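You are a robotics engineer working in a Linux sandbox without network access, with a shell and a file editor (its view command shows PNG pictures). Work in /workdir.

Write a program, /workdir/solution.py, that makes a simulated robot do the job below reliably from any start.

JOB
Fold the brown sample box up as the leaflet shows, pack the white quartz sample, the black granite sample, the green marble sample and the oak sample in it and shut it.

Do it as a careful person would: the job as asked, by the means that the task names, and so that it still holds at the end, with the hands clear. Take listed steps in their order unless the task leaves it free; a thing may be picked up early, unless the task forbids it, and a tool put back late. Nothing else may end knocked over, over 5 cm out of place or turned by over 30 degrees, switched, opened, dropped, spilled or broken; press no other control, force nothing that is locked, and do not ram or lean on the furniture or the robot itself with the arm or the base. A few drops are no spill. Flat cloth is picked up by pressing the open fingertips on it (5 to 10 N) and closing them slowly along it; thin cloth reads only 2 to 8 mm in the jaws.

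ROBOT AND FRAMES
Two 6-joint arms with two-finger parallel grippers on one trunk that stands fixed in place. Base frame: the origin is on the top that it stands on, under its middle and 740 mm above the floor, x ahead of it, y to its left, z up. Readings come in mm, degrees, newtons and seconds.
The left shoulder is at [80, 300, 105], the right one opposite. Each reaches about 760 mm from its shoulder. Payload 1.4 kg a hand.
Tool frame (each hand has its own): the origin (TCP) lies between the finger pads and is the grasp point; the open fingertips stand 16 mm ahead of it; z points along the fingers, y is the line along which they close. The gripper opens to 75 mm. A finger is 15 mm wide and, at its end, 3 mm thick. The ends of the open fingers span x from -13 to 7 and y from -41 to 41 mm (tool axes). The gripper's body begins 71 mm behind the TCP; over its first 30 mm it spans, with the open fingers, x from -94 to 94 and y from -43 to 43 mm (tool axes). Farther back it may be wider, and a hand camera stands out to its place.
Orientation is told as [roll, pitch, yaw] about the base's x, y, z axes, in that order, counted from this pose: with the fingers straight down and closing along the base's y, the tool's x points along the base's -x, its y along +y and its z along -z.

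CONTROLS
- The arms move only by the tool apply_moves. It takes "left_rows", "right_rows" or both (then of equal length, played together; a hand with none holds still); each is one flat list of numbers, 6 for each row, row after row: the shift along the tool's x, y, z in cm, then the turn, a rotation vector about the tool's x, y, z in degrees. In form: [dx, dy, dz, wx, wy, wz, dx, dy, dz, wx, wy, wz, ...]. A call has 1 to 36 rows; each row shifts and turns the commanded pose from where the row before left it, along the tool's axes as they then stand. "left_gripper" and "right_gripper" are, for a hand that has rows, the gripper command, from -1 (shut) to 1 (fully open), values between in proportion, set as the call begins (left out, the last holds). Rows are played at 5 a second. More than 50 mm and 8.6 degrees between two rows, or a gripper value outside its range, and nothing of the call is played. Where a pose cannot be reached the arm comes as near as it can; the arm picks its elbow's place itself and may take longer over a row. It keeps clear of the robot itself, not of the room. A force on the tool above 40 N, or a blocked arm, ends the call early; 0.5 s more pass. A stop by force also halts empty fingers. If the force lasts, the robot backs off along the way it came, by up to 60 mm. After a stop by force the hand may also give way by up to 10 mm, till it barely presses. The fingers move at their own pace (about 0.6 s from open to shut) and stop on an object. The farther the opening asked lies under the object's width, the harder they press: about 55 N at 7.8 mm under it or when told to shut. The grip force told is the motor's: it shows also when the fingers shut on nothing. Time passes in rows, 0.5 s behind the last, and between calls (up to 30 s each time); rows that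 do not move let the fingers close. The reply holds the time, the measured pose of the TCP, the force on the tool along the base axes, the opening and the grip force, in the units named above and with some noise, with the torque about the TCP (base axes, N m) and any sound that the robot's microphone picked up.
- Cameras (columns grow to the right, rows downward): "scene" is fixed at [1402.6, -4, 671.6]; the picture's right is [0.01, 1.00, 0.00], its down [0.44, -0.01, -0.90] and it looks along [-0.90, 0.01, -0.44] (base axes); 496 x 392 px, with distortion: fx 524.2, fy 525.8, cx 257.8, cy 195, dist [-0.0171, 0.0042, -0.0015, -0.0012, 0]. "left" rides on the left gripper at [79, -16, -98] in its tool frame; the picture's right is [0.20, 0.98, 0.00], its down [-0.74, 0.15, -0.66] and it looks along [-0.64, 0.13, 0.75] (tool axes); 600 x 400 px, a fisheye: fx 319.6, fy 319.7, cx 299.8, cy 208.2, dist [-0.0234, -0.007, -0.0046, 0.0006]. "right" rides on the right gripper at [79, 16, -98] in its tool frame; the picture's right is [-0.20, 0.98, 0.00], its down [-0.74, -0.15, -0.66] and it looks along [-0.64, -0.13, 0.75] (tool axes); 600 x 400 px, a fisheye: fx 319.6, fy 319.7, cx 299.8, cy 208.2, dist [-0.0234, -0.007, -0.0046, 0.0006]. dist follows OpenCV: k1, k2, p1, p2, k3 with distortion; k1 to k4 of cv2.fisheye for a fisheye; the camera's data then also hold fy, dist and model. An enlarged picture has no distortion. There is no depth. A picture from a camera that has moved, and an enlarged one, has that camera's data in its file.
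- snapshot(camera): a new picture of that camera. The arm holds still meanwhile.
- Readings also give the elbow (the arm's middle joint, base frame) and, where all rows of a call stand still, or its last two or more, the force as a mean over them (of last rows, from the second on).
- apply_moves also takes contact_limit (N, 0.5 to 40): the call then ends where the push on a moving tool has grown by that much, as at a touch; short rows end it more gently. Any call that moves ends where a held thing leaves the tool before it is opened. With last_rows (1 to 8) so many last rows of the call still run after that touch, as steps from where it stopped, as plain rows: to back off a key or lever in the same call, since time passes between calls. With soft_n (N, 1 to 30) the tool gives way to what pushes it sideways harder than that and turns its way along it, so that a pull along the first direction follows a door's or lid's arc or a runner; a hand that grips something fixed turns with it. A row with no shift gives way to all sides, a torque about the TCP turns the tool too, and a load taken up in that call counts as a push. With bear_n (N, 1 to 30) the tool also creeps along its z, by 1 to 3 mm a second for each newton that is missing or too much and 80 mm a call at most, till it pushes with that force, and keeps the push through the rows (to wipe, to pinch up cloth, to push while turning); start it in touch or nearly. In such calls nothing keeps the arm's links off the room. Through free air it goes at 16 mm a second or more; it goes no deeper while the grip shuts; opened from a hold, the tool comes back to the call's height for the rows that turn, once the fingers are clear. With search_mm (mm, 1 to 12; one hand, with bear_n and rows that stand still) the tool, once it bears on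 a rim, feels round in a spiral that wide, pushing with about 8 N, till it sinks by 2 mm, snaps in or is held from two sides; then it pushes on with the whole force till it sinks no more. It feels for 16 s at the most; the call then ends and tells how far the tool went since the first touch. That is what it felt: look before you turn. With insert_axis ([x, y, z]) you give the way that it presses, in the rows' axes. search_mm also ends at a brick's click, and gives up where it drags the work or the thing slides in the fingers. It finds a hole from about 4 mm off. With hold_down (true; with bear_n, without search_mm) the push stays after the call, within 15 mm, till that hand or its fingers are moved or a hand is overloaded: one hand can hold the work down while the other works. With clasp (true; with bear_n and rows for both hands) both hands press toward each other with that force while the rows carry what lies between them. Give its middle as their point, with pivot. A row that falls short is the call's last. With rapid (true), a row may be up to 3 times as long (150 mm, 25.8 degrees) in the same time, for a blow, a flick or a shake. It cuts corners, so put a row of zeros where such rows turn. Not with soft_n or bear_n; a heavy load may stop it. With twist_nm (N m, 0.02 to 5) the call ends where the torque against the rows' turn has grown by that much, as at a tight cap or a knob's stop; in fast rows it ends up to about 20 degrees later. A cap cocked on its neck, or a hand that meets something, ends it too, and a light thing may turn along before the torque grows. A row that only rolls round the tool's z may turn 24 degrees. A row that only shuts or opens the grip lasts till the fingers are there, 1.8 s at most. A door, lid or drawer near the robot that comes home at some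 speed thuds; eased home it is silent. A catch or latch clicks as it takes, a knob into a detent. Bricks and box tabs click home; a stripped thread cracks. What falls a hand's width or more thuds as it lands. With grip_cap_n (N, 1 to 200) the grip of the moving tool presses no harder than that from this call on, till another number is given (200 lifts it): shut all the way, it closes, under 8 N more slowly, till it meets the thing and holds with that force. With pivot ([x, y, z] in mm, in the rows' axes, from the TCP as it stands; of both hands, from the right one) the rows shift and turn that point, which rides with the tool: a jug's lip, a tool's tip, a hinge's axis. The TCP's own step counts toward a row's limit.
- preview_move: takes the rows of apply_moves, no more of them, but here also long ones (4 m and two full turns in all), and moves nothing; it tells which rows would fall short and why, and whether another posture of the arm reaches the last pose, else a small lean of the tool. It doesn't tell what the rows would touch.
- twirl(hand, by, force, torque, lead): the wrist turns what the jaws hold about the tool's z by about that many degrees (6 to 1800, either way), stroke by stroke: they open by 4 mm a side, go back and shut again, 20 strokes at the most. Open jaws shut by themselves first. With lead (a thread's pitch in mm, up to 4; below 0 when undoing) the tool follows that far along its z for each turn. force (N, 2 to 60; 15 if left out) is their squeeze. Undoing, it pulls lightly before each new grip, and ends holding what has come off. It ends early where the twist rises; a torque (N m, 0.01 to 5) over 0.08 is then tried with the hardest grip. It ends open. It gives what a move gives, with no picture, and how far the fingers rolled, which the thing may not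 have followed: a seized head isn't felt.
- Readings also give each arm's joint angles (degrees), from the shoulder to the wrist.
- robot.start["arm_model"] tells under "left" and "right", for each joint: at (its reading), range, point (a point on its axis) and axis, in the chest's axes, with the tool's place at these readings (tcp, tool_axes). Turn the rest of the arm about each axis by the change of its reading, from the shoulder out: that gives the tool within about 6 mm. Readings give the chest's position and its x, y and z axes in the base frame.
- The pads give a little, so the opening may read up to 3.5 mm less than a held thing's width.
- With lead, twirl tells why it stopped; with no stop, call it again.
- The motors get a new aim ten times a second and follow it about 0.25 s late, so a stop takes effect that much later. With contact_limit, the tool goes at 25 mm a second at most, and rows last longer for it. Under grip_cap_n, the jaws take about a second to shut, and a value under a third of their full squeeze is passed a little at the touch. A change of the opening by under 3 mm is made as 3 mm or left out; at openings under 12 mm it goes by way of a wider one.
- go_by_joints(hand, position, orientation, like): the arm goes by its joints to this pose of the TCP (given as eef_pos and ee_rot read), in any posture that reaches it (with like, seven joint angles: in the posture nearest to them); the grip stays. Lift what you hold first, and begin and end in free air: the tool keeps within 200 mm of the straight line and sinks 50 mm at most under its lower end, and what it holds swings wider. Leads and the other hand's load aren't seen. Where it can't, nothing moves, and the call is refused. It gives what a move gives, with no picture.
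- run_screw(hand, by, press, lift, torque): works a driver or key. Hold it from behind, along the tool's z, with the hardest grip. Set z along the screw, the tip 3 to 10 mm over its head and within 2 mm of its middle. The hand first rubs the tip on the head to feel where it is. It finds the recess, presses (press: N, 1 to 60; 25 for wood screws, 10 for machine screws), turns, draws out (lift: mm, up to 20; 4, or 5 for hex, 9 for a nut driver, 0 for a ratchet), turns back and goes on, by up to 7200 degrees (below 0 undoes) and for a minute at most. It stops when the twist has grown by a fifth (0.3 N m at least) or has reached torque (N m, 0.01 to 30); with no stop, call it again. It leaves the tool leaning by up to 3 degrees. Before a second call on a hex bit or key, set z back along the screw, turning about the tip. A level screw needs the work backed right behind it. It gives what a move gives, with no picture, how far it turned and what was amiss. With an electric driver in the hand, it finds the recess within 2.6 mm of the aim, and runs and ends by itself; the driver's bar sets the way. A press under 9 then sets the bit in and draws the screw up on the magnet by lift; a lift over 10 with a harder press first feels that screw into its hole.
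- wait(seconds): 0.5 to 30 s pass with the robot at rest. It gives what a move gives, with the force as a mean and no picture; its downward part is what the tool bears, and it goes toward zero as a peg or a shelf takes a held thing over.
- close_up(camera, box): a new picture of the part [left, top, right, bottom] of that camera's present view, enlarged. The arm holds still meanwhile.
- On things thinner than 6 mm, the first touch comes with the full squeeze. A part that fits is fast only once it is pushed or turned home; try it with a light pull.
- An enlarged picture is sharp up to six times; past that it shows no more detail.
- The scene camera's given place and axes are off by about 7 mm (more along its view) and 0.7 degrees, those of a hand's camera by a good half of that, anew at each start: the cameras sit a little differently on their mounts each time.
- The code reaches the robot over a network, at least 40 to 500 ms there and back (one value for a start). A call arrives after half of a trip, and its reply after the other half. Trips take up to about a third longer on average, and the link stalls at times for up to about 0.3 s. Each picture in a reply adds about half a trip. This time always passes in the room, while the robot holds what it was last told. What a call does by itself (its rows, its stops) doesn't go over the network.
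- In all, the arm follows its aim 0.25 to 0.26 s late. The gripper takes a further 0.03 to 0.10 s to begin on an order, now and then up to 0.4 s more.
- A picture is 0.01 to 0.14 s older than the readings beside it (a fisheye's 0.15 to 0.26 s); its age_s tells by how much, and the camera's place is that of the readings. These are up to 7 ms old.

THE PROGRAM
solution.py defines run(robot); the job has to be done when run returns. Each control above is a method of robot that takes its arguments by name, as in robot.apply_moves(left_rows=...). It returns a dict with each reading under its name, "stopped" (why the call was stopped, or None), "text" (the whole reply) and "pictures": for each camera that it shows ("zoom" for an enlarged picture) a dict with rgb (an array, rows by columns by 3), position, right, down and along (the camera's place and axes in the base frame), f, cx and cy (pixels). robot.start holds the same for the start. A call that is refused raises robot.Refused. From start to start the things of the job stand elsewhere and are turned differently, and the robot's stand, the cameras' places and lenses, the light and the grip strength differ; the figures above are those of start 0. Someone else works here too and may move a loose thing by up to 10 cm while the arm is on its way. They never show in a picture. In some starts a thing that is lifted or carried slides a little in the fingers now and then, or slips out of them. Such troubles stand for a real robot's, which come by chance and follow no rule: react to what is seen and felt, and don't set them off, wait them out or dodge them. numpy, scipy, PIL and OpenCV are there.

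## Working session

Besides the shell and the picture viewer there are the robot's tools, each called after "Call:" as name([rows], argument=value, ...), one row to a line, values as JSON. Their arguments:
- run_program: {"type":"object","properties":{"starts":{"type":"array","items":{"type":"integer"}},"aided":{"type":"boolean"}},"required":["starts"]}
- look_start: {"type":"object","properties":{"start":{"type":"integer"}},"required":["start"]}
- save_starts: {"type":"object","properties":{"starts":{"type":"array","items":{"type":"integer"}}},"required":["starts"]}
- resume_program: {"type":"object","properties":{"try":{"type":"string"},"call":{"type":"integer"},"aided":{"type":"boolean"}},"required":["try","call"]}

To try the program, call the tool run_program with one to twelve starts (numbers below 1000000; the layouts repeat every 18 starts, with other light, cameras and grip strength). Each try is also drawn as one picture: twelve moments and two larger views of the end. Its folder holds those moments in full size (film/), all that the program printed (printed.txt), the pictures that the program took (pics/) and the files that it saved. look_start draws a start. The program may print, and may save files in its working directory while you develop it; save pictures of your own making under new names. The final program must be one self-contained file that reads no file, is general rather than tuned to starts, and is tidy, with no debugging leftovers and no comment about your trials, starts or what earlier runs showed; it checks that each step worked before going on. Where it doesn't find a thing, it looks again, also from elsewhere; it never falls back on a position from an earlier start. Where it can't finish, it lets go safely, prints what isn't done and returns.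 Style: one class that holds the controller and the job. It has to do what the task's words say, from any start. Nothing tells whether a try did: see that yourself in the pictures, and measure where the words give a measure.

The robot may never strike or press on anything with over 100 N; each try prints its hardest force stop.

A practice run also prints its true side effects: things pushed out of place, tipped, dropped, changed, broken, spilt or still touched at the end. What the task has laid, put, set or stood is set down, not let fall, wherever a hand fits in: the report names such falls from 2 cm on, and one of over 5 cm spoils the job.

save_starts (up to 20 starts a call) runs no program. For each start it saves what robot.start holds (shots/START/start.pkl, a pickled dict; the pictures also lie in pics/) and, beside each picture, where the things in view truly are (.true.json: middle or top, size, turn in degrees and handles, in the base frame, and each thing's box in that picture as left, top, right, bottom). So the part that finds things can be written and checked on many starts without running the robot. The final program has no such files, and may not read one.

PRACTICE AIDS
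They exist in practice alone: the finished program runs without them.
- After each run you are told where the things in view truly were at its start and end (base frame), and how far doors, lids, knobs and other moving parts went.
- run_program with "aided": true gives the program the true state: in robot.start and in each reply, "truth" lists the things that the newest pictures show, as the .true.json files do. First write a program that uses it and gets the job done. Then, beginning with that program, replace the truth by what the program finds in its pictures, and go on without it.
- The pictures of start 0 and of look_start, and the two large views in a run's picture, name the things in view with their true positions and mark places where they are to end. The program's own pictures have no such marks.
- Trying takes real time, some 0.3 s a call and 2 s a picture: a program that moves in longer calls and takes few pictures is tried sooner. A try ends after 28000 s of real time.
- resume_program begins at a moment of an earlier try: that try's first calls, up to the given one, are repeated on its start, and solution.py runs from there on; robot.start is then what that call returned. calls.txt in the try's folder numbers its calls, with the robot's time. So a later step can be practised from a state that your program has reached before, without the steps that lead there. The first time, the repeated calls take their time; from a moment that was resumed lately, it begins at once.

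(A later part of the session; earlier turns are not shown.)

```bash
cd /workdir; cat src/a_geometry.py src/b_box.py
```

```text
"""Folds a flat mailer box as its leaflet shows, packs four samples in it and shuts it.

Lengths are in mm, angles in degrees, forces in N. Points are in the base frame unless they are said
to be in the box's frame: origin in the middle of its floor, X to its right, Y toward its lid.
"""
import re
from collections import namedtuple
from functools import partial
from itertools import product

import cv2
import numpy as np
from scipy import ndimage, optimize
from scipy.spatial.transform import Rotation

# ------------------------------------------------------------------------------------ geometry

EX, EY, UP = np.eye(3)
ZERO = np.zeros(3)
DOWN = np.diag([-1., 1., -1.])


def cos_sin(degrees):
    return np.cos(np.radians(degrees)), np.sin(np.radians(degrees))


def wrap(degrees):
    return (degrees + 180) % 360 - 180


def length(vectors):
    return np.sqrt(dot(vectors, vectors))


def dot(a, b):
    return np.einsum('...i,...i', a, b)


def toward(azimuth):
    c, s = cos_sin(azimuth)
    return np.stack([c, s, 0 * c], -1)


def azimuth_of(vector):
    return np.degrees(np.arctan2(vector[..., 1], vector[..., 0]))


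def turn_by(vectors):
    if np.ndim(vectors) == 1:
        return cv2.Rodrigues(np.radians(vectors))[0]
    return Rotation.from_rotvec(np.radians(vectors).reshape(-1, 3)).as_matrix().reshape(*vectors.shape, 3)


def turn_of(axes):
    return np.degrees(Rotation.from_matrix(axes).as_rotvec())


def tool(heading, lean=0., lean_to=0.):
    """Axes of a hand that points down, its camera behind `heading`, its wrist leant toward `lean_to`."""
    return turn_by(lean * toward(lean_to + 90)) @ turn_by(heading * UP) @ DOWN


def fingers(along, edge):
    """Axes of a hand whose fingers point `along`, with their straight edge toward `edge`."""
    x = edge - along * (edge @ along)
    x = x / length(x)
    return np.stack([x, np.cross(along, x), along], 1)


# ------------------------------------------------------------------------------------ the arms

HANDS = ('left', 'right')
OTHER = {'left': 'right', 'right': 'left'}
SIDE = {'left': 1, 'right': -1}
FOOT = {hand: np.array([60., 300. * SIDE[hand], 105.]) for hand in HANDS}
LOW = np.array([-148., -88., 2., -88., -88., -118.])
HIGH = np.array([148., 118., 175., 88., 88., 118.])
STIFFNESS = np.array([80., 80., 80., 10., 10., 10.])          # N m / rad
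UPPER_ARM, FOREARM, FOREARM_BEND, WRIST_LINK = 264., 252.24, 13.76, 74.
TIP = np.array([-3., 0., 16.])                                # the fingertips' middle, from the TCP
WRIST_TO_TIP = np.array([44., 0., 166.3]) + TIP


def links(hand, joints):
    """Origins [..., 5, 3] and axes [..., 5, 3, 3] of foot, upper arm, forearm, wrist and fingertips."""
    swing, q2, q3, q4, q5, q6 = np.moveaxis(joints, -1, 0)
    out, side = toward(swing), toward(swing + 90)

    def pitched(angle):
        c, s = cos_sin(angle[..., None])
        return np.stack([c * out - s * UP, side, s * out + c * UP], -1)

    foot, upper, fore, wrist = map(pitched, (0 * q2, q2, q2 + q3 - FOREARM_BEND, q2 + q3 + q4))
    (c5, s5), (c6, s6) = cos_sin(q5[..., None]), cos_sin(q6[..., None])
    across = c5 * side - s5 * wrist[..., 2]
    tip = np.stack([c6 * wrist[..., 0] + s6 * across, c6 * across - s6 * wrist[..., 0],
                    c5 * wrist[..., 2] + s5 * side], -1)
    steps = [FOOT[hand] + 0 * out, 20 * out, UPPER_ARM * upper[..., 2],
             FOREARM * fore[..., 2] + WRIST_LINK * wrist[..., 2], tip @ WRIST_TO_TIP]
    return np.cumsum(np.stack(steps, -2), -2), np.stack([foot, upper, fore, wrist, tip], -3)


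def forward(hand, joints):
    origins, axes = links(hand, joints)
    return origins[..., 4, :], axes[..., 4, :, :]


def inverse(hand, tip, axes):
    """Joint angles for a pose of the fingertips; not a number where it lies beyond the arm's length."""
    wrist = tip - axes @ WRIST_TO_TIP - FOOT[hand]
    swing = azimuth_of(wrist)
    out, side, x, z = toward(swing), toward(swing + 90), axes[..., 0], axes[..., 2]
    pitch = np.degrees(np.arctan2(dot(z, out), z[..., 2]))
    pitch = (pitch + 45) % 360 - 45
    c, s = cos_sin(pitch)
    far, high = dot(wrist, out) - WRIST_LINK * s - 20, wrist[..., 2] - WRIST_LINK * c
    cosine = (far ** 2 + high ** 2 - UPPER_ARM ** 2 - FOREARM ** 2) / (2 * UPPER_ARM * FOREARM)
    bend = np.arccos(np.where(abs(cosine) <= 1, cosine, np.nan))
    q2 = np.degrees(np.arctan2(far, high) - np.arctan2(FOREARM * np.sin(bend), UPPER_ARM + FOREARM * np.cos(bend)))
    q3 = np.degrees(bend) + FOREARM_BEND
    level = c[..., None] * out - s[..., None] * UP
    q5 = np.degrees(np.arcsin(np.clip(dot(z, side), -1, 1)))
    q6 = np.degrees(np.arctan2(dot(np.cross(level, x), z), dot(level, x)))
    return np.stack([swing, q2, q3, pitch - q2 - q3, q5, q6], -1)


def joints_for(hand, aim):
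    """Joint angles for aims. Where its wrist would bend too far, a hand leans toward its foot: more so high up."""
    joints = inverse(hand, aim.tip, aim.axes)
    lean = np.clip(1.3 * np.nan_to_num(joints[..., 3] - 82), 0, np.interp(aim.tip[..., 2], [45, 75], [2, 15]))
    return inverse(hand, aim.tip, turn_by(lean[..., None] * toward(joints[..., 0] - 90)) @ aim.axes)


def spare(joints):
    """How far the joints are from their limits."""
    return np.nan_to_num(np.minimum(joints - LOW, HIGH - joints), nan=-99.).min(-1)


def levers(hand, joints):
    """Joint torques (N m) for each newton of push at the fingertips, and for each N m of twist."""
    origins, axes = links(hand, joints)
    points = origins[..., [0, 1, 2, 3, 3, 3], :]
    points[..., 3, :] -= WRIST_LINK * axes[..., 3, :, 2]
    side = axes[..., 0, :, 1]
    about = np.stack([axes[..., 0, :, 2], side, side, side, -axes[..., 3, :, 0], axes[..., 4, :, 2]], -2)
    return np.cross(about, origins[..., 4:, :] - points) / 1000, about


def bent(hand, joints, push, twist):
    """The joint angles to ask for, so that the soft arm stands at `joints` while it pushes and twists."""
    per_push, per_twist = levers(hand, joints)
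    return joints + np.degrees((dot(per_push, push[..., None, :]) + dot(per_twist, twist[..., None, :])) / STIFFNESS)


# An arm's bulk as balls: link, middle in that link's axes, radius. The fingers' balls come last.
BULK = np.array(
    [(0, 0, 0, z, 56) for z in (-65, 0)]
    + [(1, 0, 0, z, 42) for z in (60, 115, 170, 220, 264)]
    + [(2, -55 + 55 * t, 0, 25 + 227 * t, 37) for t in np.linspace(0, .85, 6)]
    + [(3, 0, 0, -74, 48)] + [(3, x, 0, 0, 42) for x in (-65, -25, 15)]
    + [(4, -41, 0, -145, 33)] + [(4, x, y, -102, 24) for x in (-72, -41, -10) for y in (-22, 22)]
    + [(4, 40, -8, -110, 17), (4, 82, -16, -116, 19)]
    + [(4, x, y * (r - 5), z, r) for x, z, r in ((0, -6, 6), (0, -28, 9), (0, -56, 12), (-25, -30, 9), (-52, -58, 12))
       for y in (-1, 1)], float)
RADII = BULK[:, 4]
FIRST_FOREARM, FIRST_WRIST, FIRST_HAND, FIRST_FINGER = 7, 13, 17, len(BULK) - 10
TABLE_WEIGHT = np.where(np.arange(len(BULK)) < FIRST_FINGER, 1, 3)      # fingers have to come close to the table
TABLE_GRACE = np.where(BULK[:, 3] == -6, 99, 0)
POLE_RADIUS, POLE_FOOT_RADIUS, POLE_FOOT_HEIGHT = 28., 50., 95.


def hand_balls(hand, tip, axes, jaws):
    """Middles [..., ball, 3] of the balls that make up a hand."""
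    local = BULK[FIRST_HAND:, 1:4] * [1, SIDE[hand], 1]
    apart = np.sign(local * EY) * (np.arange(FIRST_HAND, len(BULK)) >= FIRST_FINGER)[:, None] / 2
    return tip[..., None, :] + (local + apart * np.asarray(jaws)[..., None, None]) @ np.swapaxes(axes, -1, -2)


def balls(hand, joints, jaws):
    """Middles [..., ball, 3] of the balls that make up an arm."""
    origins, axes = links(hand, np.nan_to_num(joints))
    parts = [origins[..., link, None, :] + BULK[BULK[:, 0] == link, 1:4] @ np.swapaxes(axes[..., link, :, :], -1, -2)
             for link in range(4)]
    return np.concatenate(parts + [hand_balls(hand, origins[..., 4, :], axes[..., 4, :, :], jaws)], -2)


def gap_between(a, radii_a, b, radii_b):
    """The least gap between two sets of balls."""
    square = dot(a, a)[..., :, None] + dot(b, b)[..., None, :] - 2 * a @ np.swapaxes(b, -1, -2)
    return (np.sqrt(np.maximum(square, 0)) - radii_a[:, None] - radii_b).min((-1, -2))


def gap_between_arms(a, b):
    return gap_between(a[..., FIRST_FOREARM:, :], RADII[FIRST_FOREARM:], b[..., FIRST_FOREARM:, :], RADII[FIRST_FOREARM:])


def gap_to_robot(middles):
    """An arm's least gap to the camera pole and to its own foot and upper arm."""
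    rest, radii = middles[..., 2:, :], RADII[2:]
    out = length(rest[..., :2])
    pole = np.minimum(out - POLE_RADIUS, np.maximum(out - POLE_FOOT_RADIUS, rest[..., 2] - POLE_FOOT_HEIGHT)) - radii
    own = gap_between(middles[..., FIRST_HAND:, :], RADII[FIRST_HAND:], middles[..., :FIRST_FOREARM, :], RADII[:FIRST_FOREARM])
    return np.minimum(pole.min(-1), own - 12)


def gap_to_table(middles):
    return ((middles[..., 2] - RADII) * TABLE_WEIGHT + TABLE_GRACE)[..., 2:].min(-1)


# ------------------------------------------------------------------------------------ the box

CARD = 3.
HALF, WALL = 76.5, 48.                  # the floor's half width between creases; the walls' height
EAR_CREASE, TOP_CREASE, INNER_CREASE = 73.2, -124.5, -131.2
LID_CREASE, FLAP_CREASE, WING_CREASE = 124.5, 267.7, 71.8
FRONT_END, FLAP_END = -175.5, 307.
NAME, END = {-1: 'left', 1: 'right'}, {-1: 'front', 1: 'back'}
Panel = namedtuple('Panel', 'parent crease outward outline')


def mirrored(half):
    return half + [(-x, y) for x, y in reversed(half)]


def flat_panels():
    """Each panel of the flat blank: what it hangs on, a point of that crease, its way outward, its outline."""
    panels = {
        'floor': Panel(None, None, None, mirrored([(HALF, -HALF), (HALF, HALF)])),
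        'front wall': Panel('floor', (0, -HALF), -EY, mirrored([(75.5, TOP_CREASE), (75.5, -HALF)])),
        'wall top': Panel('front wall', (0, TOP_CREASE), -EY, mirrored([(72.5, INNER_CREASE), (72.5, TOP_CREASE)])),
        'inner wall': Panel('wall top', (0, INNER_CREASE), -EY, mirrored([(71.7, FRONT_END), (71.7, INNER_CREASE)])),
        'back wall': Panel('floor', (0, HALF), EY, mirrored([(75.5, HALF), (75.5, LID_CREASE)])),
        'lid': Panel('back wall', (0, LID_CREASE), EY, mirrored([(WING_CREASE, LID_CREASE), (WING_CREASE, FLAP_CREASE)])),
        'lid flap': Panel('lid', (0, FLAP_CREASE), EY, mirrored([(66, FLAP_CREASE), (55, FLAP_END)]))}
    for sign, name in NAME.items():
        def outline(*points):
            return [(sign * x, y) for x, y in points[::sign]]

        side = f'{name} side'
        panels[side] = Panel('floor', (sign * HALF, 0), sign * EX, outline(
            (HALF, -EAR_CREASE), (124.3, -EAR_CREASE), (124.3, EAR_CREASE), (HALF, EAR_CREASE)))
        panels[f'{name} front ear'] = Panel(side, (0, -EAR_CREASE), -EY, outline(
            (78.5, -131.7), (111, -131.7), (122.4, -113), (122.4, -EAR_CREASE), (78.5, -EAR_CREASE)))
        panels[f'{name} back ear'] = Panel(side, (0, EAR_CREASE), EY, outline(
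            (78.5, EAR_CREASE), (122.4, EAR_CREASE), (122.4, 110), (113, 129.3), (78.5, 129.3)))
        panels[f'{name} lid wing'] = Panel('lid', (sign * WING_CREASE, 0), sign * EX, outline(
            (WING_CREASE, 131.5), (84, 134), (101, 152), (111, 176), (111, 245), (WING_CREASE, 259)))
    return panels


PANELS = flat_panels()
CREASES = [name for name in PANELS if name != 'floor']
LOCKED = {'front wall': (90, 82), 'wall top': (86, -9), 'inner wall': (94, 60),
          **{f'{name} {part}': (90, -9) for name in NAME.values() for part in ('side', 'front ear')}}


def folded(angles):
    """For each panel the turn and the shift that take it from the flat blank to its place in the box's frame."""
    places = {'floor': (np.eye(3), ZERO)}
    for name in CREASES:
        panel = PANELS[name]
        point = np.array([*panel.crease, CARD / 2])
        turn = turn_by(angles[name] * np.array([panel.outward[1], -panel.outward[0], 0]))
        axes, shift = places[panel.parent]
        places[name] = axes @ turn, axes @ (point - turn @ point) + shift
    return places


def card_points(angles):
    """Points spread over the card: where they lie on the flat blank, and where they are in the box's frame."""
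    flat, places = [], folded(angles)
    for name, panel in PANELS.items():
        corners = np.array([(x, y, CARD / 2) for x, y in panel.outline])
        flat.append(np.vstack([corners, (corners + np.roll(corners, 1, 0)) / 2, corners.mean(0)]))
    return np.vstack(flat), np.vstack([points @ places[name][0].T + places[name][1] for name, points in zip(PANELS, flat)])


def on_lid(back, lid):
    """For these angles of the back wall and the lid: the middle of the lid's crease, and the ways along and into it."""
    c, s = cos_sin(back)
    origin = np.array([0, HALF + WALL * c, CARD / 2 + WALL * s])
    c, s = cos_sin(back + lid)
    return origin, np.array([0, c, s]), np.array([0, -s, c])


def gap_to_box(middles, radii, angles, names=PANELS):
    """The least gap between balls, given in the box's frame, and these panels."""
    places, gaps = folded(angles), []
    for name in names:
        axes, shift = places[name]
        outline = np.array(PANELS[name].outline)
        flat = (middles - shift) @ axes
        beyond = flat - np.clip(flat, [*outline.min(0), 0], [*outline.max(0), CARD])
        gaps.append((length(beyond) - radii).min(-1))
    return np.min(gaps, 0)


# A pose of the fingertips, with the force and the torque (N m) that they exert and the opening of the jaws.
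Aim = namedtuple('Aim', 'tip axes jaws push twist', defaults=[0., ZERO, ZERO])


def raised(aim, by):
    return Aim(aim.tip + by * UP, aim.axes, aim.jaws)


def drawn_back(aim, by):
    return Aim(aim.tip - by * aim.axes[:, 2], aim.axes, aim.jaws)


def by_finger(point, axes, jaws, finger, push=ZERO):
    """The aim that puts the pad of one finger (1 or -1 along the tool's y) on a point."""
    lever = axes[:, 1] * finger * jaws / 2
    return Aim(point - lever, axes, jaws, push, np.cross(lever, push) / 1000)


def across(point, outward, flip):
    """Makes aims for jaws that close across a crease, by the place of one finger's pad (1: the outer finger)."""
    azimuth = azimuth_of(outward)

    def aim(far, high, jaws, lean=0., push=(0, 0), finger=1):
        return by_finger(point + far * outward + high * UP, tool(azimuth + 90 * flip, lean, azimuth), jaws,
                         -flip * finger, push[0] * outward + push[1] * UP)
    return aim


def swept(at, radius, angle, lean, along, lift):
    """The aim of a pad on the edge of a strip at this angle, that pushes along the strip and lifts it."""
    c, s = cos_sin(angle)
    return at(radius * c + 1.5 * s, (radius + 2) * s * (1 - .1 * s ** 2), 40, lean, (-along * c - lift * s, lift * c - along * s))


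def on_front(way, lean, jaws=0., tilt=0.):
    """The grip on the locked front wall, with the box tipped back by `tilt`."""
    turn, hinge = turn_by(-tilt * EX), HALF * EY
    return Aim(hinge + turn @ (np.array([15 * way, -73, 22]) - hinge), turn @ tool(90 + 90 * way, lean, 90 - 90 * way), jaws)


def behind_lid(heading, back, lid, far=105., off=2., push=ZERO):
    """The aim of a finger on the lid's outside."""
    origin, along, inward = on_lid(back, lid)
    return Aim(origin + far * along - off * inward, tool(heading, np.interp(back + lid, [100, 160], [36, 25]), 90), 0., push)


def stacked(aims):
    return Aim(*(np.array(field, float) for field in zip(*aims)))


def picked(aims, index):
    return Aim(*(field[index] for field in aims))


def carried(aim, axes, origin):
    """Aims that are given in a frame, told in the frame outside."""
    def turned(vectors):
        return dot(axes, vectors[..., None, :])

    return Aim(turned(aim.tip) + origin, axes @ aim.axes, aim.jaws, turned(aim.push), turned(aim.twist))


def frame_of(place):
    """Axes and origin of a thing that stands at (x, y, yaw), or of a stack of them."""
    place = np.asarray(place, float)
    x = toward(place[..., 2])
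    return np.stack([x, toward(place[..., 2] + 90), UP + 0 * x], -1), place * [1, 1, 0]


def shift_to(place, start):
    shift = np.asarray(place) - start
    shift[..., 2] = wrap(shift[..., 2])
    return shift


def apart(places, place):
    """How far the box's walls have to go between places."""
    return length(shift_to(places, place) * [1, 1, 2.])


def bulk(hand, aim):
    """How far an aim is from the joints' limits, and the arm's balls, as it stands and as it is asked to."""
    joints = joints_for(hand, aim)
    asked = bent(hand, np.nan_to_num(joints), aim.push, aim.twist)
    return np.minimum(spare(joints), spare(asked)), balls(hand, joints, aim.jaws), balls(hand, asked, aim.jaws)


def clear_of_box(aims, angles):
    """The least gap between the box and either hand at these aims, leaving out the very fingertips."""
    kept = BULK[FIRST_HAND:, 3] != -6
    return np.min([gap_to_box(hand_balls(hand, aims.tip, aims.axes, aims.jaws)[..., kept, :], RADII[FIRST_HAND:][kept], angles)
                   for hand in HANDS], 0)


def presses(points, force, angles):
    """Ways [way, aim] for a hand to hold the card down at one of these points."""
    aims = [Aim(np.array([*point, 2.]), tool(heading, lean, to), 0., -force * UP) for point in points
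            for heading in range(0, 360, 45) for lean in (12, 26, 38) for to in range(0, 360, 45)]
    ways = stacked([stacked([raised(aim, 90), raised(aim, 8), aim]) for aim in aims])
    return picked(ways, clear_of_box(ways, angles)[:, -1] > 4)


def lid_lifts(angles):
    """Ways [way, aim] for a finger to get behind the lid and to bring it over till it stands ajar."""
    back, lid = angles['back wall'], min(angles['lid'], 60)
    approach = ((185, 5), (160, 22), (135, 14)) if back + lid < 50 else ((135, 45), (130, 25), (125, 14))
    return stacked([stacked(
        [behind_lid(heading, back, lid, far, off) for far, off in approach]
        + [behind_lid(heading, back + t * (90 - back), lid, 130 - 12 * t, 10 - 8 * t) for t in np.linspace(.2, 1, 5)]
        + [behind_lid(heading, 90, angle, push=-UP * angle / 70) for angle in np.linspace(lid, 70, 7)[1:]]) for heading in (0, 180)])


def bearing(hold, push):
    """A hold that also bears against the other hand's push, as far as its own pressure lets it."""
    return hold._replace(push=hold.push + push * [1, 1, 0] * hold.push[..., 2:] / 25)


def drawn_in(hand, outward):
    """A hand held high and near its foot, swung outward by this angle."""
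    azimuth = SIDE[hand] * outward
    return Aim(FOOT[hand] * [1, 1, 0] + 235 * toward(azimuth) + 235 * UP, tool(azimuth, 24, azimuth + 180), 75.)


REST = {hand: drawn_in(hand, 25) for hand in HANDS}

# ------------------------------------------------------------------------------------ the samples

SAMPLE, SAMPLE_HEIGHT, TRAY_FLOOR, GRIP_HEIGHT = 45., 20., 4., 6.
SLOTS = {'white quartz': (-30, 32), 'black granite': (30, 32), 'green marble': (-30, -26), 'oak': (30, -26)}
PICK_LEANS = (-12, 0, 12, 24, 36)

# ------------------------------------------------------------------------------------ the table

ENOUGH, AMPLE = 14., 40.                                      # room to plan with; more room than is of any use
CELL = 10.
CELLS = np.stack(np.meshgrid(np.arange(-300, 901, CELL), np.arange(-800, 801, CELL), 0., indexing='ij'), -1)[:, :, 0]
LOW_THINGS, TALL_THINGS = 30., 280.                           # how high they are taken to be
MOUNTS = np.array([(0, 0, POLE_FOOT_RADIUS)] + [(60, side * y, radius) for side in (1, -1) for y, radius in ((300, 56), (225, 45))])
PLACES = np.stack(np.meshgrid(np.arange(140, 501, 20.), np.arange(-300, 301, 20.), np.arange(-180, 180, 10.), indexing='ij'), -1)


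def distances_to(cells):
    """For each cell of the table's map, how far it is from the marked cells; below zero within them."""
    if not cells.any():
        return np.full(cells.shape, 999.)
    return CELL * (ndimage.distance_transform_edt(~cells) - ndimage.distance_transform_edt(cells) + cells - .5)


def looked_up(field, points):
    index = ((points[..., :2] - CELLS[0, 0, :2]) / CELL + .5).astype(int)
    return field[index[..., 0].clip(0, field.shape[0] - 1), index[..., 1].clip(0, field.shape[1] - 1)]


# A step of the job: the manoeuvre, its styles for each hand, the ways to hold the box for it (from the box's angles),
# the angles that it should leave with the least that will do, and up to which Y the card must be clear of the robot.
Step = namedtuple('Step', 'words script styles holds result clear_to sample', defaults=[999., None])
Plan = namedtuple('Plan', 'step angles aims holds')
Choice = namedtuple('Choice', 'room hand style aims hold')
```

```bash
cd /workdir; cat src/d_motion.py src/f_plan.py
```

```text
class BoxPacker:
    """The controller and the job. A step that fails raises RuntimeError."""

    def __init__(self, robot):
        self.robot = robot
        self.reading = robot.start
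        self.offset = {hand: np.zeros(6) for hand in HANDS}
        self.trim = {hand: np.zeros(6) for hand in HANDS}
        self.sent = {hand: self.read(hand) for hand in HANDS}
        self.aim = {hand: Aim(*self.sent[hand], 75.) for hand in HANDS}
        self.heard = ''

    # -------------------------------------------------------------------------------- moving

    def call(self, control, **arguments):
        reply = getattr(self.robot, control)(**arguments)
        if 'left_eef_pos' in reply:
            self.reading = reply
        self.heard += ''.join(line for line in reply['text'].split('\n') if line.startswith('heard'))
        return reply

    def read(self, hand):
        """The fingertips' pose as the motors tell it."""
        axes = Rotation.from_euler('xyz', self.reading[f'{hand}_ee_rot'], degrees=True).as_matrix() @ DOWN
        return np.array(self.reading[f'{hand}_eef_pos'], float) + axes @ TIP, axes

    def joints(self, hand):
        return inverse(hand, *self.read(hand)) + self.offset[hand]

    def pose(self, hand):
        return forward(hand, self.joints(hand))

    def jaws(self, hand):
        return self.reading[f'{hand}_opening']

    def felt(self, hand):
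        """The force that the fingertips exert, from how far the soft joints trail their command."""
        joints = inverse(hand, *self.read(hand))
        torque = STIFFNESS * np.radians(inverse(hand, *self.sent[hand]) - self.trim[hand] - joints)
        weight = np.array([1, 1, 1, 4, 4, 4.])
        return np.linalg.lstsq(levers(hand, joints)[0] * weight[:, None], torque * weight, rcond=None)[0]

    def resync(self, hand):
        """In free air: gives the arm a known command, from which the rows count on."""
        tip, axes = self.read(hand)
        tip = tip + 10 * UP
        self.call('go_by_joints', hand=hand, position=(tip - axes @ TIP).tolist(),
                  orientation=Rotation.from_matrix(axes @ DOWN).as_euler('xyz', degrees=True).tolist())
        self.sent[hand] = tip, axes
        self.aim[hand] = Aim(*self.pose(hand), self.aim[hand].jaws)

    def move(self, ways, mm=30., still=0):
        """Takes the hands through their lists of aims together, by at most `mm` a row."""
        steps = {hand: [] for hand in ways}
        for index in range(max(map(len, ways.values()))):
            legs = {hand: (self.aim[hand], way[min(index, len(way) - 1)]) for hand, way in ways.items()}
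            turns = {hand: turn_of(a.axes.T @ b.axes) for hand, (a, b) in legs.items()}
            count = int(np.ceil(max(max(length(b.tip - a.tip) / mm, length(turns[hand]) / 8, length(b.push - a.push) / 3.5, .5)
                                    for hand, (a, b) in legs.items())))
            for hand, (a, b) in legs.items():
                steps[hand] += [Aim(a.tip + t * (b.tip - a.tip), a.axes @ turn_by(t * turns[hand]), b.jaws,
                                    a.push + t * (b.push - a.push), a.twist + t * (b.twist - a.twist))
                                for t in np.arange(1, count + 1) / count]
                self.aim[hand] = b
        poses = {}
        for hand, aims in steps.items():
            aims = stacked(aims + aims[-1:] * still)
            joints = joints_for(hand, aims)
            if spare(joints).min() < -8:
                self.aim.update({hand: Aim(*self.pose(hand), self.jaws(hand)) for hand in ways})
                raise RuntimeError(f'the {hand} hand does not reach')
            asked = bent(hand, joints, aims.push, aims.twist) - self.offset[hand] + self.trim[hand]
            poses[hand] = list(zip(*forward(hand, np.clip(asked, LOW + 1, HIGH - 1))))
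        self.play(poses)

    def play(self, poses):
        """Sends poses as rows. The jaws get the opening of the hands' last aims."""
        index, count = 0, len(next(iter(poses.values())))
        while index < count:
            rows, reached = {hand: [] for hand in poses}, []
            while index < count and len(reached) < 36:
                shifts, turns = {}, {}
                for hand in poses:
                    (tip, axes), (next_tip, next_axes) = self.sent[hand], poses[hand][index]
                    shifts[hand] = (next_tip - next_axes @ TIP - tip + axes @ TIP) @ axes
                    turns[hand] = turn_of(axes.T @ next_axes)
                parts = 1 + int(max(max(length(shifts[hand]) / 49, length(turns[hand]) / 8.5) for hand in poses))
                for hand in poses:
                    tip, axes = self.sent[hand]
                    rows[hand] += [*(shifts[hand] / parts / 10), *(turns[hand] / parts)]
                    next_axes = axes @ turn_by(turns[hand] / parts)
                    self.sent[hand] = tip + axes @ shifts[hand] / parts + (next_axes - axes) @ TIP, next_axes
                reached.append(index)
                index += parts == 1
            reply = self.call('apply_moves', **{f'{hand}_rows': np.round(rows[hand], 4).tolist() for hand in poses},
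                              **{f'{hand}_gripper': float(np.clip(self.aim[hand].jaws / 37.5 - 1, -1, 1)) for hand in poses})
            if reply['stopped']:
                self.sent = {hand: self.read(hand) for hand in HANDS}
                if 'left the tool' in reply['stopped']:
                    index = reached[int(re.search(r'row (\d+)|$', reply['stopped']).group(1) or len(reached)) - 1]
                    continue
            if reply['stopped'] or 'short by' in reply['text']:
                self.aim = {hand: Aim(*self.pose(hand), self.aim[hand].jaws) for hand in HANDS}
                raise RuntimeError(reply['stopped'] or 'a move fell short')

    # -------------------------------------------------------------------------------- finding room

    def in_room(self, aim):
        return carried(aim, *frame_of(self.place))

    def gap_to_things(self, middles):
        """An arm's least gap to the robot and to what stands on the table, but for the box."""
        gaps = [gap_to_robot(middles), gap_to_table(middles)]
        for field, height in ((self.to_bare_edge, LOW_THINGS), (self.to_tall, TALL_THINGS)):
            aside, above = looked_up(field, middles[..., 2:, :]), middles[..., 2:, 2] - height
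            gaps.append((np.hypot(aside.clip(0), above.clip(0)) + np.maximum(aside, above).clip(max=0) - RADII[2:]).min(-1))
        return np.min(gaps, 0)

    def gap_round_box(self, places, angles, clear_to):
        """The box's least gap, at each of these places, to things, to the table's edge and to the robot's mounts."""
        flat, points = card_points(angles)
        axes, origin = frame_of(places)
        placed = origin[:, None] + points @ np.swapaxes(axes, 1, 2)
        borne = (flat[:, 1] < min(clear_to, 130)) | (length(flat[:, :2] - [0, 40]) < 90)
        high = placed[:, (flat[:, 1] < clear_to) | (points[:, 2] > 5), None, :2]
        return np.min([np.where(points[:, 2] < LOW_THINGS + 20, looked_up(self.to_thing, placed), looked_up(self.to_tall, placed)).min(1),
                       looked_up(self.to_bare_edge, placed[:, borne]).min(1),
                       (length(high - MOUNTS[:, :2]) - MOUNTS[:, 2]).min((1, 2), initial=999)], 0)

    def ways_to(self, hand, goal):
        """Joint paths [way, step, joint] from a hand's aim to a goal, what each costs, and the arm's balls."""
        first, last, rest = (joints_for(hand, aim) for aim in (self.aim[hand], goal, REST[hand]))
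        middle, swing = (first + last) / 2, np.arange(6) == 0
        paths, costs = [], []
        for via, rise in product((middle, np.where(swing, first, last), np.where(swing, last, first), rest), (0, 7, 15, 26, 40)):
            lift = np.array([0, -rise, 0, 0, 0, 0])
            corners = np.array([first, first + lift, via + lift, last + lift, last])
            covered = np.r_[0, np.cumsum(length(np.diff(corners, axis=0)) + 1e-3)]
            paths.append(np.stack([np.interp(np.linspace(0, covered[-1], 121), covered, joint) for joint in corners.T], 1))
            costs.append(covered[-1] / 50)
        paths = np.array(paths)
        middles = balls(hand, paths[:, ::4], max(self.aim[hand].jaws, goal.jaws))
        axes, origin = frame_of(self.place)
        gaps = np.minimum(self.gap_to_things(middles), gap_to_box((middles - origin) @ axes, RADII, self.angles))
        tips = middles[:, :, FIRST_FINGER]
        wanted = np.min([gaps[:, end] + length(tips - tips[:, end]) / 5 for end in ([0], [-1])], 0).clip(max=22)
        return paths, np.array(costs) + (wanted - gaps).max(1).clip(0), middles

    def travel(self, goals):
        """Takes hands through free air to their aims, by the shortest of some ways that keep clear of everything."""
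        options = {}
        for hand in HANDS:
            if hand in goals:
                options[hand] = self.ways_to(hand, goals[hand])
            else:
                options[hand] = None, np.zeros(1), bulk(hand, self.aim[hand])[2][None, None]
        (_, left_costs, left), (_, right_costs, right) = options.values()
        gaps = np.array([gap_between_arms(way, right) for way in left])
        wanted = np.minimum(gaps[0, 0, [0, -1]].min() - 1, 15)
        costs = left_costs[:, None] + right_costs + 4 * (wanted - gaps.min(-1)).clip(0)
        if not costs.min() < 45:
            raise RuntimeError('there is no free way for the hands')
        chosen = dict(zip(HANDS, np.unravel_index(costs.argmin(), costs.shape)))
        poses = {hand: forward(hand, options[hand][0][chosen[hand]]) for hand in goals}
        rows = np.max([np.maximum(length(np.diff(tips, axis=0)) / 42, length(turn_of(np.swapaxes(axes[1:], 1, 2) @ axes[:-1])) / 7)
                       for tips, axes in poses.values()], 0).cumsum()
        picks = np.searchsorted(rows, np.linspace(0, rows[-1], 2 + int(rows[-1]))[1:-1]).tolist() + [119]
        self.move({hand: [Aim(tips[k + 1], axes[k + 1], goals[hand].jaws) for k in picks] for hand, (tips, axes) in poses.items()}, mm=50)

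    def rest(self, *hands):
        goals = {hand: REST[hand]._replace(jaws=self.aim[hand].jaws) for hand in hands or HANDS
                 if length(self.aim[hand].tip - REST[hand].tip) > 1}
        if goals:
            self.travel(goals)

    def rehearse(self, step, angles):
        """The aims [style, aim] that a step's manoeuvre would go through, and the ways to hold the box for it."""
        present, self.angles, aims = self.angles, angles, {}
        for hand, styles in step.styles.items():
            ways = []
            for style in styles:
                self.rehearsal = []
                step.script(*style)
                ways.append(stacked(self.rehearsal))
            aims[hand] = stacked(ways)
        self.angles, self.rehearsal = present, None
        return Plan(step, angles, aims, step.holds and step.holds(angles))

    def room_of(self, hand, ways, place):
        """The room that a hand has along each of these ways in the box's frame, and its balls as asked for."""
        ways = carried(ways, *frame_of(place))
        room = 3 * spare(joints_for(hand, ways)).min(-1)
        near = np.flatnonzero(room > -15)
        reach, standing, asked = bulk(hand, picked(ways, near))
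        room[near] = np.min([3 * reach, self.gap_to_things(standing), gap_to_robot(asked) + 5], 0).min(-1, initial=AMPLE)
        return room, dict(zip(near, np.stack([standing, asked], 1)))

    def choose(self, plan, place):
        """The hand, the style and the hold that leave the most room for a step with the box at this place."""
        best = Choice(-15., None, None, None, None)
        for hand, aims in plan.aims.items():
            rooms, bulks = self.room_of(hand, aims, place)
            if plan.holds and rooms.max() > best.room:
                push = max(aims.push[0] * [1, 1, 0], key=length)
                holds = bearing(plan.holds, push)
                hold_rooms, hold_bulks = self.room_of(OTHER[hand], holds, place)
            for style in np.argsort(-rooms)[:3]:
                room, hold = rooms[style], None
                if plan.holds and room > best.room:
                    good = np.flatnonzero(hold_rooms > max(best.room, min(room, hold_rooms.max()) - 20))
                    if not len(good):
                        continue
                    held = np.array([hold_bulks[index][:, -1:] for index in good])
                    close = np.argsort(length(bulks[style][1, :, FIRST_HAND] - held[:, 1, 0, FIRST_HAND].mean(0)))[:12:2]
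                    gaps = np.minimum(gap_between_arms(bulks[style][:, close], held).min((1, 2)), hold_rooms[good])
                    hold = good[gaps.argmax()]
                    room = min(room, gaps.max(), gap_between_arms(bulks[style], hold_bulks[hold][:, -1:]).min())
                if room > best.room:
                    best = Choice(room, hand, plan.step.styles[hand][style], picked(aims, style), plan.holds and picked(plan.holds, hold))
        return best

    def reach_at(self, places, plan):
        """A quick upper bound of the room that a step has at each of these places."""
        axes, origin = frame_of(places[:, None])
        best = np.full(len(places), -99.)
        for hand, aims in plan.aims.items():
            for style in range(len(aims.tip)):
                rooms = np.full(len(places), AMPLE)
                for moment in np.linspace(0, aims.tip.shape[1] - 1, 6).astype(int):
                    left = rooms > best.clip(0)
                    aim = carried(picked(aims, (style, moment)), axes[left, 0], origin[left, 0])
                    rooms[left] = np.minimum(rooms[left], 3 * spare(joints_for(hand, aim)))
                best = np.maximum(best, np.where(rooms > 0, rooms, -99))
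        return best

    def find_place(self, plans):
        """A place for the box that serves the first of these steps, and as many of those after it as can be."""
        places, bounds, shortlists = PLACES.reshape(-1, 3), AMPLE, []
        for plan in plans:
            bounds = np.minimum(bounds, self.gap_round_box(places, plan.angles, plan.step.clear_to))
            places, bounds = places[bounds > 0], bounds[bounds > 0]
            bounds = np.minimum(bounds, self.reach_at(places, plan))
            places, bounds = places[bounds > 0], bounds[bounds > 0]
            if len(places):
                shortlists.append((places, bounds))
            else:
                break
        best = 0, None
        for count, (places, bounds) in reversed(list(enumerate(shortlists, 1))):
            hopes = bounds.clip(max=ENOUGH + 8) - apart(places, self.place) / 100
            for _ in range(60 if count > 1 else 400):
                index = hopes.argmax()
                if hopes[index] < -50:
                    break
                room = bounds[index]
                for plan in reversed(plans[:count]):
                    room = min(room, self.choose(plan, places[index]).room)
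                    if room < 0:
                        break
                if room >= ENOUGH:
                    return places[index]
                best = max(best, (room + count, places[index]), key=lambda option: option[0]) if room > 0 else best
                hopes -= (ENOUGH - room) / 2 * np.exp(-(apart(places, places[index]) / 50) ** 2)
                hopes[index] = -99
        if best[1] is None:
            raise RuntimeError(f'there is no room to {plans[0].step.words}')
        return best[1]

    def next_stop(self, goal):
        """How far toward a goal the box can go in a straight line, on a way that keeps clear of everything."""
        free = self.gap_round_box(PLACES.reshape(-1, 3), self.angles, -999).reshape(PLACES.shape[:3]) > 8
        to_go = np.where(apart(PLACES, goal) < 1, 0., 999)
        for _ in range(70):
            nearer = ndimage.minimum_filter(to_go, 3, mode=('nearest', 'nearest', 'wrap')) + 1
            to_go = np.where(free, np.minimum(to_go, nearer), to_go)
        least = min(self.gap_round_box(self.place[None], self.angles, -999)[0] - 2, 6)
        for steps in np.unique(to_go[to_go < 999]):
            stops = PLACES[to_go == steps]
            stops = stops[np.argsort(apart(stops, self.place))]
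            for stop in stops[np.unique(np.geomspace(1, len(stops), 12).astype(int) - 1)]:
                way = self.place + shift_to(stop, self.place) * np.linspace(0, 1, 25)[:, None]
                if self.gap_round_box(way, self.angles, -999).min() > least:
                    return stop
        raise RuntimeError('there is no free way for the box')

    def moving_plan(self, goal):
        """A step that takes the box to a goal, or as far toward it as one grip allows."""
        if self.angles['front wall'] > 80:
            script, styles = self.carry, list(product((1, -1), (0, 20, 35, 50)))
        else:
            script, styles = self.drag, list(product((0, 170), range(0, 360, 30), (5, 25)))
        shift = shift_to(self.next_stop(goal), self.place)
        for part in (1, .7, .5, .3, .15):
            step = Step('move the box', partial(script, self.place + part * shift), {hand: styles for hand in HANDS}, None, {}, -999)
            plan = self.rehearse(step, self.angles)
            if self.choose(plan, self.place).room > 8:
                return plan
        raise RuntimeError('no hand can move the box')
```

```bash
cd /workdir; cat src/g_fold.py src/h_job.py
```

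```text
    # -------------------------------------------------------------------------------- working on the box

    def work(self, *aims, mm=30., still=0):
        """Takes the working hand through aims in the box's frame, while the other one holds the box."""
        if self.rehearsal is not None:
            self.rehearsal += aims
            return
        ways = {self.worker: [self.in_room(aim._replace(tip=aim.tip + self.level * UP)) for aim in aims]}
        if self.holding:
            ways[OTHER[self.worker]] = [bearing(self.holding, aim.push) for aim in ways[self.worker]]
        self.move(ways, mm, still)

    def pause(self, seconds):
        if self.rehearsal is None:
            self.call('wait', seconds=seconds)

    def height_reached(self):
        return 0. if self.rehearsal is not None else self.pose(self.worker)[0][2] - self.level

    def land(self, aim):
        """Sets the working hand down on the table. Its heights then count from where it has felt the table."""
        self.work(raised(aim, 20), raised(aim, 8), raised(aim, 2), raised(aim, -5))
        self.level = self.height_reached()

    def hold_lid(self, angle, force):
        if self.rehearsal is None:
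            aim = self.in_room(behind_lid(0, 90, angle, push=-force * UP))
            self.holding = aim._replace(axes=self.holding.axes)

    # -------------------------------------------------------------------------------- the manoeuvres
    # They are written in the box's frame. A style is one way to hold the hand for them.

    def riding(self, aim, goal):
        """The aims of a hand that rides along with the box to a goal."""
        axes, origin = frame_of(self.place)
        way = self.place + shift_to(goal, self.place) * np.linspace(0, 1, 11)[:, None]
        aims = carried(carried(aim, *frame_of(way)), axes.T, -origin @ axes)._replace(jaws=np.full(len(way), aim.jaws))
        return [picked(aims, index) for index in range(len(way))]

    def arrive(self, goal):
        if self.rehearsal is None:
            self.place = np.array(goal)
            self.doubt_place(8, 5)

    def drag(self, goal, y, heading, lean):
        """Slides the blank over the table with two fingertips pressed on it."""
        touch = Aim(np.array([0, y, CARD]), tool(heading, lean, heading + 180), 60.)
        way = self.riding(touch, goal)
        self.work(raised(touch, 75))
        self.work(raised(touch, 20), raised(touch, 6), touch, touch._replace(push=-9 * UP))
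        self.work(*[b._replace(push=3 * (b.tip - a.tip) / (length(b.tip - a.tip) + .5) - 9 * UP) for a, b in zip(way, way[1:])], mm=12)
        self.work(way[-1], raised(way[-1], 10), raised(way[-1], 75))
        self.arrive(goal)

    def carry(self, goal, way, lean):
        """Slides the box over the table by its front wall."""
        aims = self.riding(on_front(way, lean), goal)
        self.work(raised(aims[0], 50)._replace(jaws=36))
        self.work(aims[0]._replace(jaws=36), mm=15)
        self.work(aims[0], still=3)
        self.work(*aims[1:], mm=15)
        self.work(aims[-1]._replace(jaws=36), still=2)
        self.work(raised(aims[-1], 50)._replace(jaws=36))
        self.arrive(goal)

    def pry_up(self, at, force, stiffness):
        """Bends a flat strip up by the friction of a pad on its edge, so that a fingertip gets under it."""
        self.work(at(WALL + 7, 65, 40, 4.5))
        self.land(at(WALL + 7, 0, 40, 4.5))
        self.work(at(WALL + 7, 0, 40, 4.5, (0, -3)), at(WALL - 2, 0, 40, 4.5, (-7, -4)), at(WALL - 4, 0, 40, 4.5, (-force, -6)))
        for angle in (17, 37):
            self.work(swept(at, WALL - 4, angle, 4.5 - angle / 3, force, min(5.3, angle * stiffness)), mm=4)
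        self.work(at(WALL - 4, 13, 40, 0, (-3, 0)), at(WALL + 7, 13, 40, 4.5), mm=8)

    def get_under(self, at):
        self.work(at(WALL + 7, -3, 40, 10), mm=6)
        self.work(at(WALL + 7, 0, 40, 10, (0, -2)), at(WALL - 2, 0, 40, 10, (-6, -2)))

    def fold_side(self, sign, flip):
        at = across(sign * HALF * EX, sign * EX, flip)
        if self.angles[f'{NAME[sign]} side'] < 40:
            self.pry_up(at, 15, .26)
            self.get_under(at)
            self.work(at(WALL - 4, 0, 40, 10, (-11, -2)))
            for angle, force in ((25, 11), (45, 8), (60, 5)):
                self.work(swept(at, WALL - 4, angle, 10 - angle / 6, force, 5.3), mm=4)
        else:
            self.work(at(45, 80, 16))
            self.work(at(45, 30, 16))
        self.work(at(13, 37, 16, 0, (-5, 0)), at(-10, 36, 16, 4, (-4, -1)), at(-29, 30, 16, 8, (-4.5, -2)), mm=6)
        self.pause(8)
        self.work(at(-26, 40, 16, 8), at(20, 60, 16, 4), at(30, 80, 16))

    def fold_ear(self, sign, end, flip):
        """Sweeps an ear round with one finger, then pinches it toward its side wall, which sets its crease."""
        crease, out, on, axes = np.array([sign * HALF, end * EAR_CREASE, 30.]), sign * EX, end * EY, tool(90 * flip)
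        lead, finger = 24 if axes[:, 0] @ on > 0 else 6, -np.sign(axes[:, 1] @ out)

        def at(x, y, jaws, push=ZERO):
            return by_finger(crease + out * x + on * (y + lead), axes, jaws, finger, push)

        def round_at(angle):
            c, s = cos_sin(angle)
            return at(12 - 40 * s, 36 * c + 1.5, 55, -1.5 * (out * c + on * s) * np.clip(angle / 30, 0, 1))

        first = min(self.angles[f'{NAME[sign]} {END[end]} ear'] - 32, 40)
        self.work(raised(round_at(first), 50))
        self.work(*map(round_at, np.linspace(first, 135, 12)), mm=10)
        self.work(at(-22, -38, 24), mm=10, still=2)
        if end > 0:
            self.work(at(-5, -40, 8)._replace(jaws=5), mm=10, still=5)
        self.work(at(-26, -25, 45), raised(at(-26, -25, 45), 50), mm=12)

    def raise_front(self, flip):
        strip, wall = across((TOP_CREASE + INNER_CREASE) / 2 * EY, -EY, flip), across(-HALF * EY, -EY, flip)
        self.pry_up(strip, 13, .133)
        self.get_under(strip)
        for angle, force, lift in ((15, 5, 2.2), (30, 4, 2.2), (50, 2.5, 1.5), (70, 1.5, 1.5), (100, 0, 1.5)):
            self.work(swept(wall, 92, angle, 10 - angle / 10, force, lift), mm=8)
        self.work(wall(70, 85, 40), wall(80, 100, 40), mm=15)

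    def lock_front(self, flip):
        """Rolls the wall's top over the ears, pinches the inner wall against the front wall and presses its tabs home."""
        at = across(-HALF * EY + 12 * tool(90 * flip - 90)[:, 0], -EY, flip)

        def inner(far, high, jaws=46, push=(0, 0)):
            return at(far, high, jaws, 0, push, -1)

        for _ in range(4):
            self.work(inner(80, 100))
            self.work(inner(78, 55), inner(45, 65, push=(-1, .5)), mm=15)
            self.work(inner(5, 80, push=(-2, 0)), inner(-12, 76, push=(-2, -1)), inner(-25, 65, push=(-2, -2)),
                      inner(-34, 53, push=(-1, -4)), mm=6)
            self.work(inner(-36, 44, push=(0, -6)), inner(-27, 42, push=(1, -7)), inner(-36, 38, push=(0, -7)),
                      inner(-27, 36, push=(1, -7)), inner(-35, 30, push=(1, -6)), mm=5)
            if self.height_reached() < 39:
                break
            self.work(inner(-25, 60), inner(0, 100), mm=15)
        else:
            return
        self.work(inner(-35, 24, push=(1, -5)), mm=5)
        self.work(inner(-29, 16, 32, (0, -3)), inner(-29, 4, 32, (0, -3)), inner(-29, 8, 32), mm=5)
        for jaws in (26, 22, 19, 16, 12):
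            self.work(at(2, 8, jaws), still=2)
        self.work(at(10, 8, 30), still=2)
        self.work(at(10, 80, 30), mm=15)
        top = Aim(np.array([0, -72., WALL]), tool(90 * flip - 90))
        self.work(raised(top, 32), still=2)
        self.work(raised(top, 8), top, mm=8)
        for force in (6, 12, 19):
            self.work(top._replace(push=-force * UP))
        self.work(raised(top, 5), raised(top, 45))

    def raise_back(self, way, lean):
        """Tips the box back by its front wall. That creases the back wall, which then holds the lid up."""
        self.work(raised(on_front(way, lean, 36), 50))
        self.work(on_front(way, lean, 36), mm=15)
        self.work(on_front(way, lean), still=3)
        self.work(*[raised(on_front(way, lean, tilt=tilt), -3) for tilt in range(10, 91, 10)], mm=12)
        self.pause(8)
        self.work(*[raised(on_front(way, lean, tilt=tilt), -1) for tilt in range(75, -1, -15)], mm=15)
        self.work(on_front(way, lean, 36), still=2)
        self.work(raised(on_front(way, lean, 36), 50))

    def roll_wing(self, sign, slant):
        """Takes a wing of the raised lid between the fingers and rolls it up."""
        back, lid = self.angles['back wall'], self.angles['lid']
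        high, (c_slant, s_slant) = max(back, 44 - lid), cos_sin(slant)

        def at(back, angle, jaws=0., twist=0.):
            (origin, along, inward), (c, s) = on_lid(back, lid), cos_sin(angle)
            out = sign * EX * c + inward * s
            return Aim(origin + along * (226 - LID_CREASE) + sign * WING_CREASE * EX + 23 * out,
                       fingers(-along * c_slant - out * s_slant, -out), jaws, ZERO, -sign * twist * along)

        first = np.clip(self.angles[f'{NAME[sign]} lid wing'], 0, 60)
        self.work(drawn_back(at(back, first, 40), 55))
        self.work(at(back, first, 40), mm=15)
        self.work(at(back, first), still=3)
        self.work(at(high, first), *[at(high, angle, twist=.15) for angle in np.linspace(first, 130, 7)[1:]])
        self.pause(3)
        self.work(at(high, 110), at(high, 90), at(back, 76))
        self.work(at(back, 76, 24), still=2)
        self.work(drawn_back(at(back, 76, 24), 55))

    def roll_flap(self, way, slant):
        """Rolls the lid's flap up. It is left short of square: its spring is what keeps the lid shut."""
        back, lid, (c_slant, s_slant) = self.angles['back wall'], self.angles['lid'], cos_sin(slant)

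        def at(back, angle, jaws=0., twist=0.):
            (origin, along, inward), (c, s) = on_lid(back, lid), cos_sin(angle)
            out = along * c + inward * s
            return Aim(origin + along * (FLAP_CREASE - LID_CREASE) + 14 * out - 5 * way * EX,
                       fingers(-out * c_slant - way * EX * s_slant, -way * EX), jaws, ZERO, twist * EX)

        first = np.clip(self.angles['lid flap'], 0, 45)
        self.work(drawn_back(at(back, first, 40), 55))
        self.work(at(back, first, 40), mm=15)
        self.work(at(back, first), still=3)
        self.work(*[at(back + t * (4 - lid - back), first + t * (112 - first), twist=.15) for t in np.linspace(0, 1, 9)[1:]], mm=15)
        self.pause(8)
        self.work(at(9 - lid, 85), at(20 - lid, 65))
        self.work(at(20 - lid, 60, 44), still=2)
        self.work(drawn_back(at(24 - lid, 58, 44), 55))

    def press_wing(self, sign, heading, lean):
        """Presses a wing flat onto the lid, so that it springs back to a little more than square."""
        axes = tool(heading, lean, 90 - 90 * sign)

        def at(far, high, push=ZERO):
            return Aim(np.array([sign * (WING_CREASE + far), 205, high]), axes, 0., push)

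        self.work(at(40, 75))
        self.work(at(40, 22))
        self.work(at(10, 25, -sign * EX), at(-5, 27, -2 * sign * EX), at(-20, 22, -2 * sign * EX - 2 * UP), at(-27, 7, -6 * UP), mm=7)
        self.pause(2)
        self.work(at(-15, 30), at(10, 75), mm=12)

    def put_in(self, slot, heading, lean):
        held = Aim(np.array([*slot, CARD + GRIP_HEIGHT]), tool(heading, lean, heading + 180))
        self.work(raised(held, 62))
        self.work(raised(held, 22), raised(held, 8), raised(held, 3), raised(held, -1.5), mm=15)
        self.work(held._replace(jaws=54), still=2)
        self.work(raised(held, 70)._replace(jaws=54))

    def shut_lid(self, heading, toward_front, x):
        """Bends the flap in while the other hand, which holds the lid ajar, lowers it."""
        axes = tool(heading, 50, toward_front)

        def at(lid, angle, far, force=0., off=0.):
            (origin, along, inward), (c, s) = on_lid(90, lid), cos_sin(angle)
            out, into = along * c + inward * s, inward * c - along * s
            return Aim(origin + along * (FLAP_CREASE - LID_CREASE) + far * out - (4 + off) * into + x * EX, axes, 0., force * into)

        self.work(at(70, 60, 28, off=25))
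        self.work(at(70, 60, 28), at(70, 80, 28, 2), at(70, 106, 28, 3.5), mm=8)
        self.hold_lid(78, 2)
        self.work(at(78, 104, 22, 4), mm=6)
        self.hold_lid(80, 2)
        self.work(at(78, 104, 16, off=30), mm=10)
        self.hold_lid(86, 3)
        self.work(raised(drawn_back(at(78, 104, 16, off=30), 30), 20))

    def press_lid(self, flip):
        """Presses with one finger on the lid and one on the front wall, which leaves the lid flush."""
        at = across(-HALF * EY, -EY, flip)
        self.work(at(-2, 100, 24))
        self.work(at(-2, 62, 24), at(-2, WALL + 3, 24), at(-2, WALL + 1, 24, 0, (0, -5)), mm=8)
        self.work(at(-2, 60, 24), at(-2, 100, 24))

    # -------------------------------------------------------------------------------- the job

    def folding_steps(self):
        def both(*choices):
            return {hand: list(product(*choices)) for hand in HANDS}

        flips, steps = both((1, -1)), []
        for sign, name in NAME.items():
            steps.append(Step(f'fold the {name} side up', partial(self.fold_side, sign), flips,
                              partial(presses, [(-25 * sign, 0)], 15), {f'{name} side': (77, 66)}, 130))
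        for (sign, name), (end, which) in product(NAME.items(), END.items()):
            steps.append(Step(f'fold the {name} {which} ear in', partial(self.fold_ear, sign, end), flips,
                              partial(presses, [(-35 * sign, -20 * end)], 12), {f'{name} {which} ear': (78, 62) if end < 0 else (95, 84)}, 130))
        on_floor = partial(presses, [(0, 25)], 15)
        steps.append(Step('fold the front wall up', self.raise_front, flips, on_floor, {'front wall': (45, 25)}, 130))
        steps.append(Step('lock the front wall', self.lock_front, flips, on_floor, LOCKED, 130))
        steps.append(Step('fold the back wall up', self.raise_back, both((1, -1), (20, 35, 50)), None, {'back wall': (38, 25)}))
        on_floor = partial(presses, [(0, -40), (0, -5)], 12)
        for sign, name in NAME.items():
            steps.append(Step(f'bend the {name} wing', partial(self.roll_wing, sign), both((0, 15, 30)), on_floor, {f'{name} lid wing': (70, 55)}))
        steps.append(Step('bend the flap', self.roll_flap, both((1, -1), (0, 20)), on_floor, {'lid flap': (58, 40), 'back wall': (22, -9)}))
        for sign, name in NAME.items():
            steps.append(Step(f'set the {name} wing', partial(self.press_wing, sign), both((0, 90, 180, 270), (0, 15, 25)),
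                              lambda angles, sign=sign: presses([(-40 * sign, 112)], 12, {**angles, 'back wall': 0, 'lid': 0}),
                              {f'{name} lid wing': (98, 88), 'back wall': (15, -9)}))
        return steps

    def grip_on(self, name, hand, lean):
        """The best of the four grips on a sample with this hand and lean, and the room that it has."""
        x, y, yaw, floor = self.samples[name]
        grips = [Aim(np.array([x, y, floor + GRIP_HEIGHT]), tool(yaw + turn, lean, yaw + turn + 180), 62.) for turn in (0, 90, 180, 270)]
        rooms = self.room_of(hand, stacked([stacked([raised(grip, 40), raised(grip, 70)]) for grip in grips]), ZERO)[0]
        reach, middles, _ = bulk(hand, stacked(grips))
        others = np.array([(*place[:2], place[3]) for other, place in self.samples.items() if other != name] + [999 * UP])
        rooms = np.min([rooms, 3 * reach, gap_to_robot(middles), 2 * gap_between(middles, RADII, others, np.full(len(others), 26)) + 5], 0)
        return rooms.max(), grips[rooms.argmax()]

    def packing_step(self, name, angles):
        styles = {}
        for hand, lean, heading in product(HANDS, PICK_LEANS, (0, 90, 180, 270)):
            let_go = Aim(np.array([*SLOTS[name], CARD + GRIP_HEIGHT]), tool(heading, lean, heading + 180), 54.)
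            if clear_of_box(let_go, angles) > 1 and self.grip_on(name, hand, lean)[0] > 4:
                styles.setdefault(hand, []).append((heading, lean))
        if not styles:
            raise RuntimeError(f'no hand reaches the {name} sample')
        return Step(f'pack the {name} sample', partial(self.put_in, SLOTS[name]), styles, None, {}, 999, name)

    def shutting_steps(self):
        styles = [(heading, to, 90 + to) for heading in range(0, 360, 45) for to in (-60, -90, -120)]
        ajar = {**self.angles, 'back wall': 90, 'lid': 70, 'lid flap': 100}
        step = Step('shut the lid', self.shut_lid, {'left': styles}, None, {'back wall': (90, 84), 'lid': (88, 80)})
        gaps = clear_of_box(self.rehearse(step, ajar).aims['left'], ajar)[:, 3]
        styles = [style for style, gap in zip(styles, gaps) if gap > 0]
        return [step._replace(styles={hand: styles for hand in HANDS}, holds=lid_lifts),
                Step('press the lid home', self.press_lid, {hand: [(1,), (-1,)] for hand in HANDS}, None, {'lid': (90, 88)})]
```

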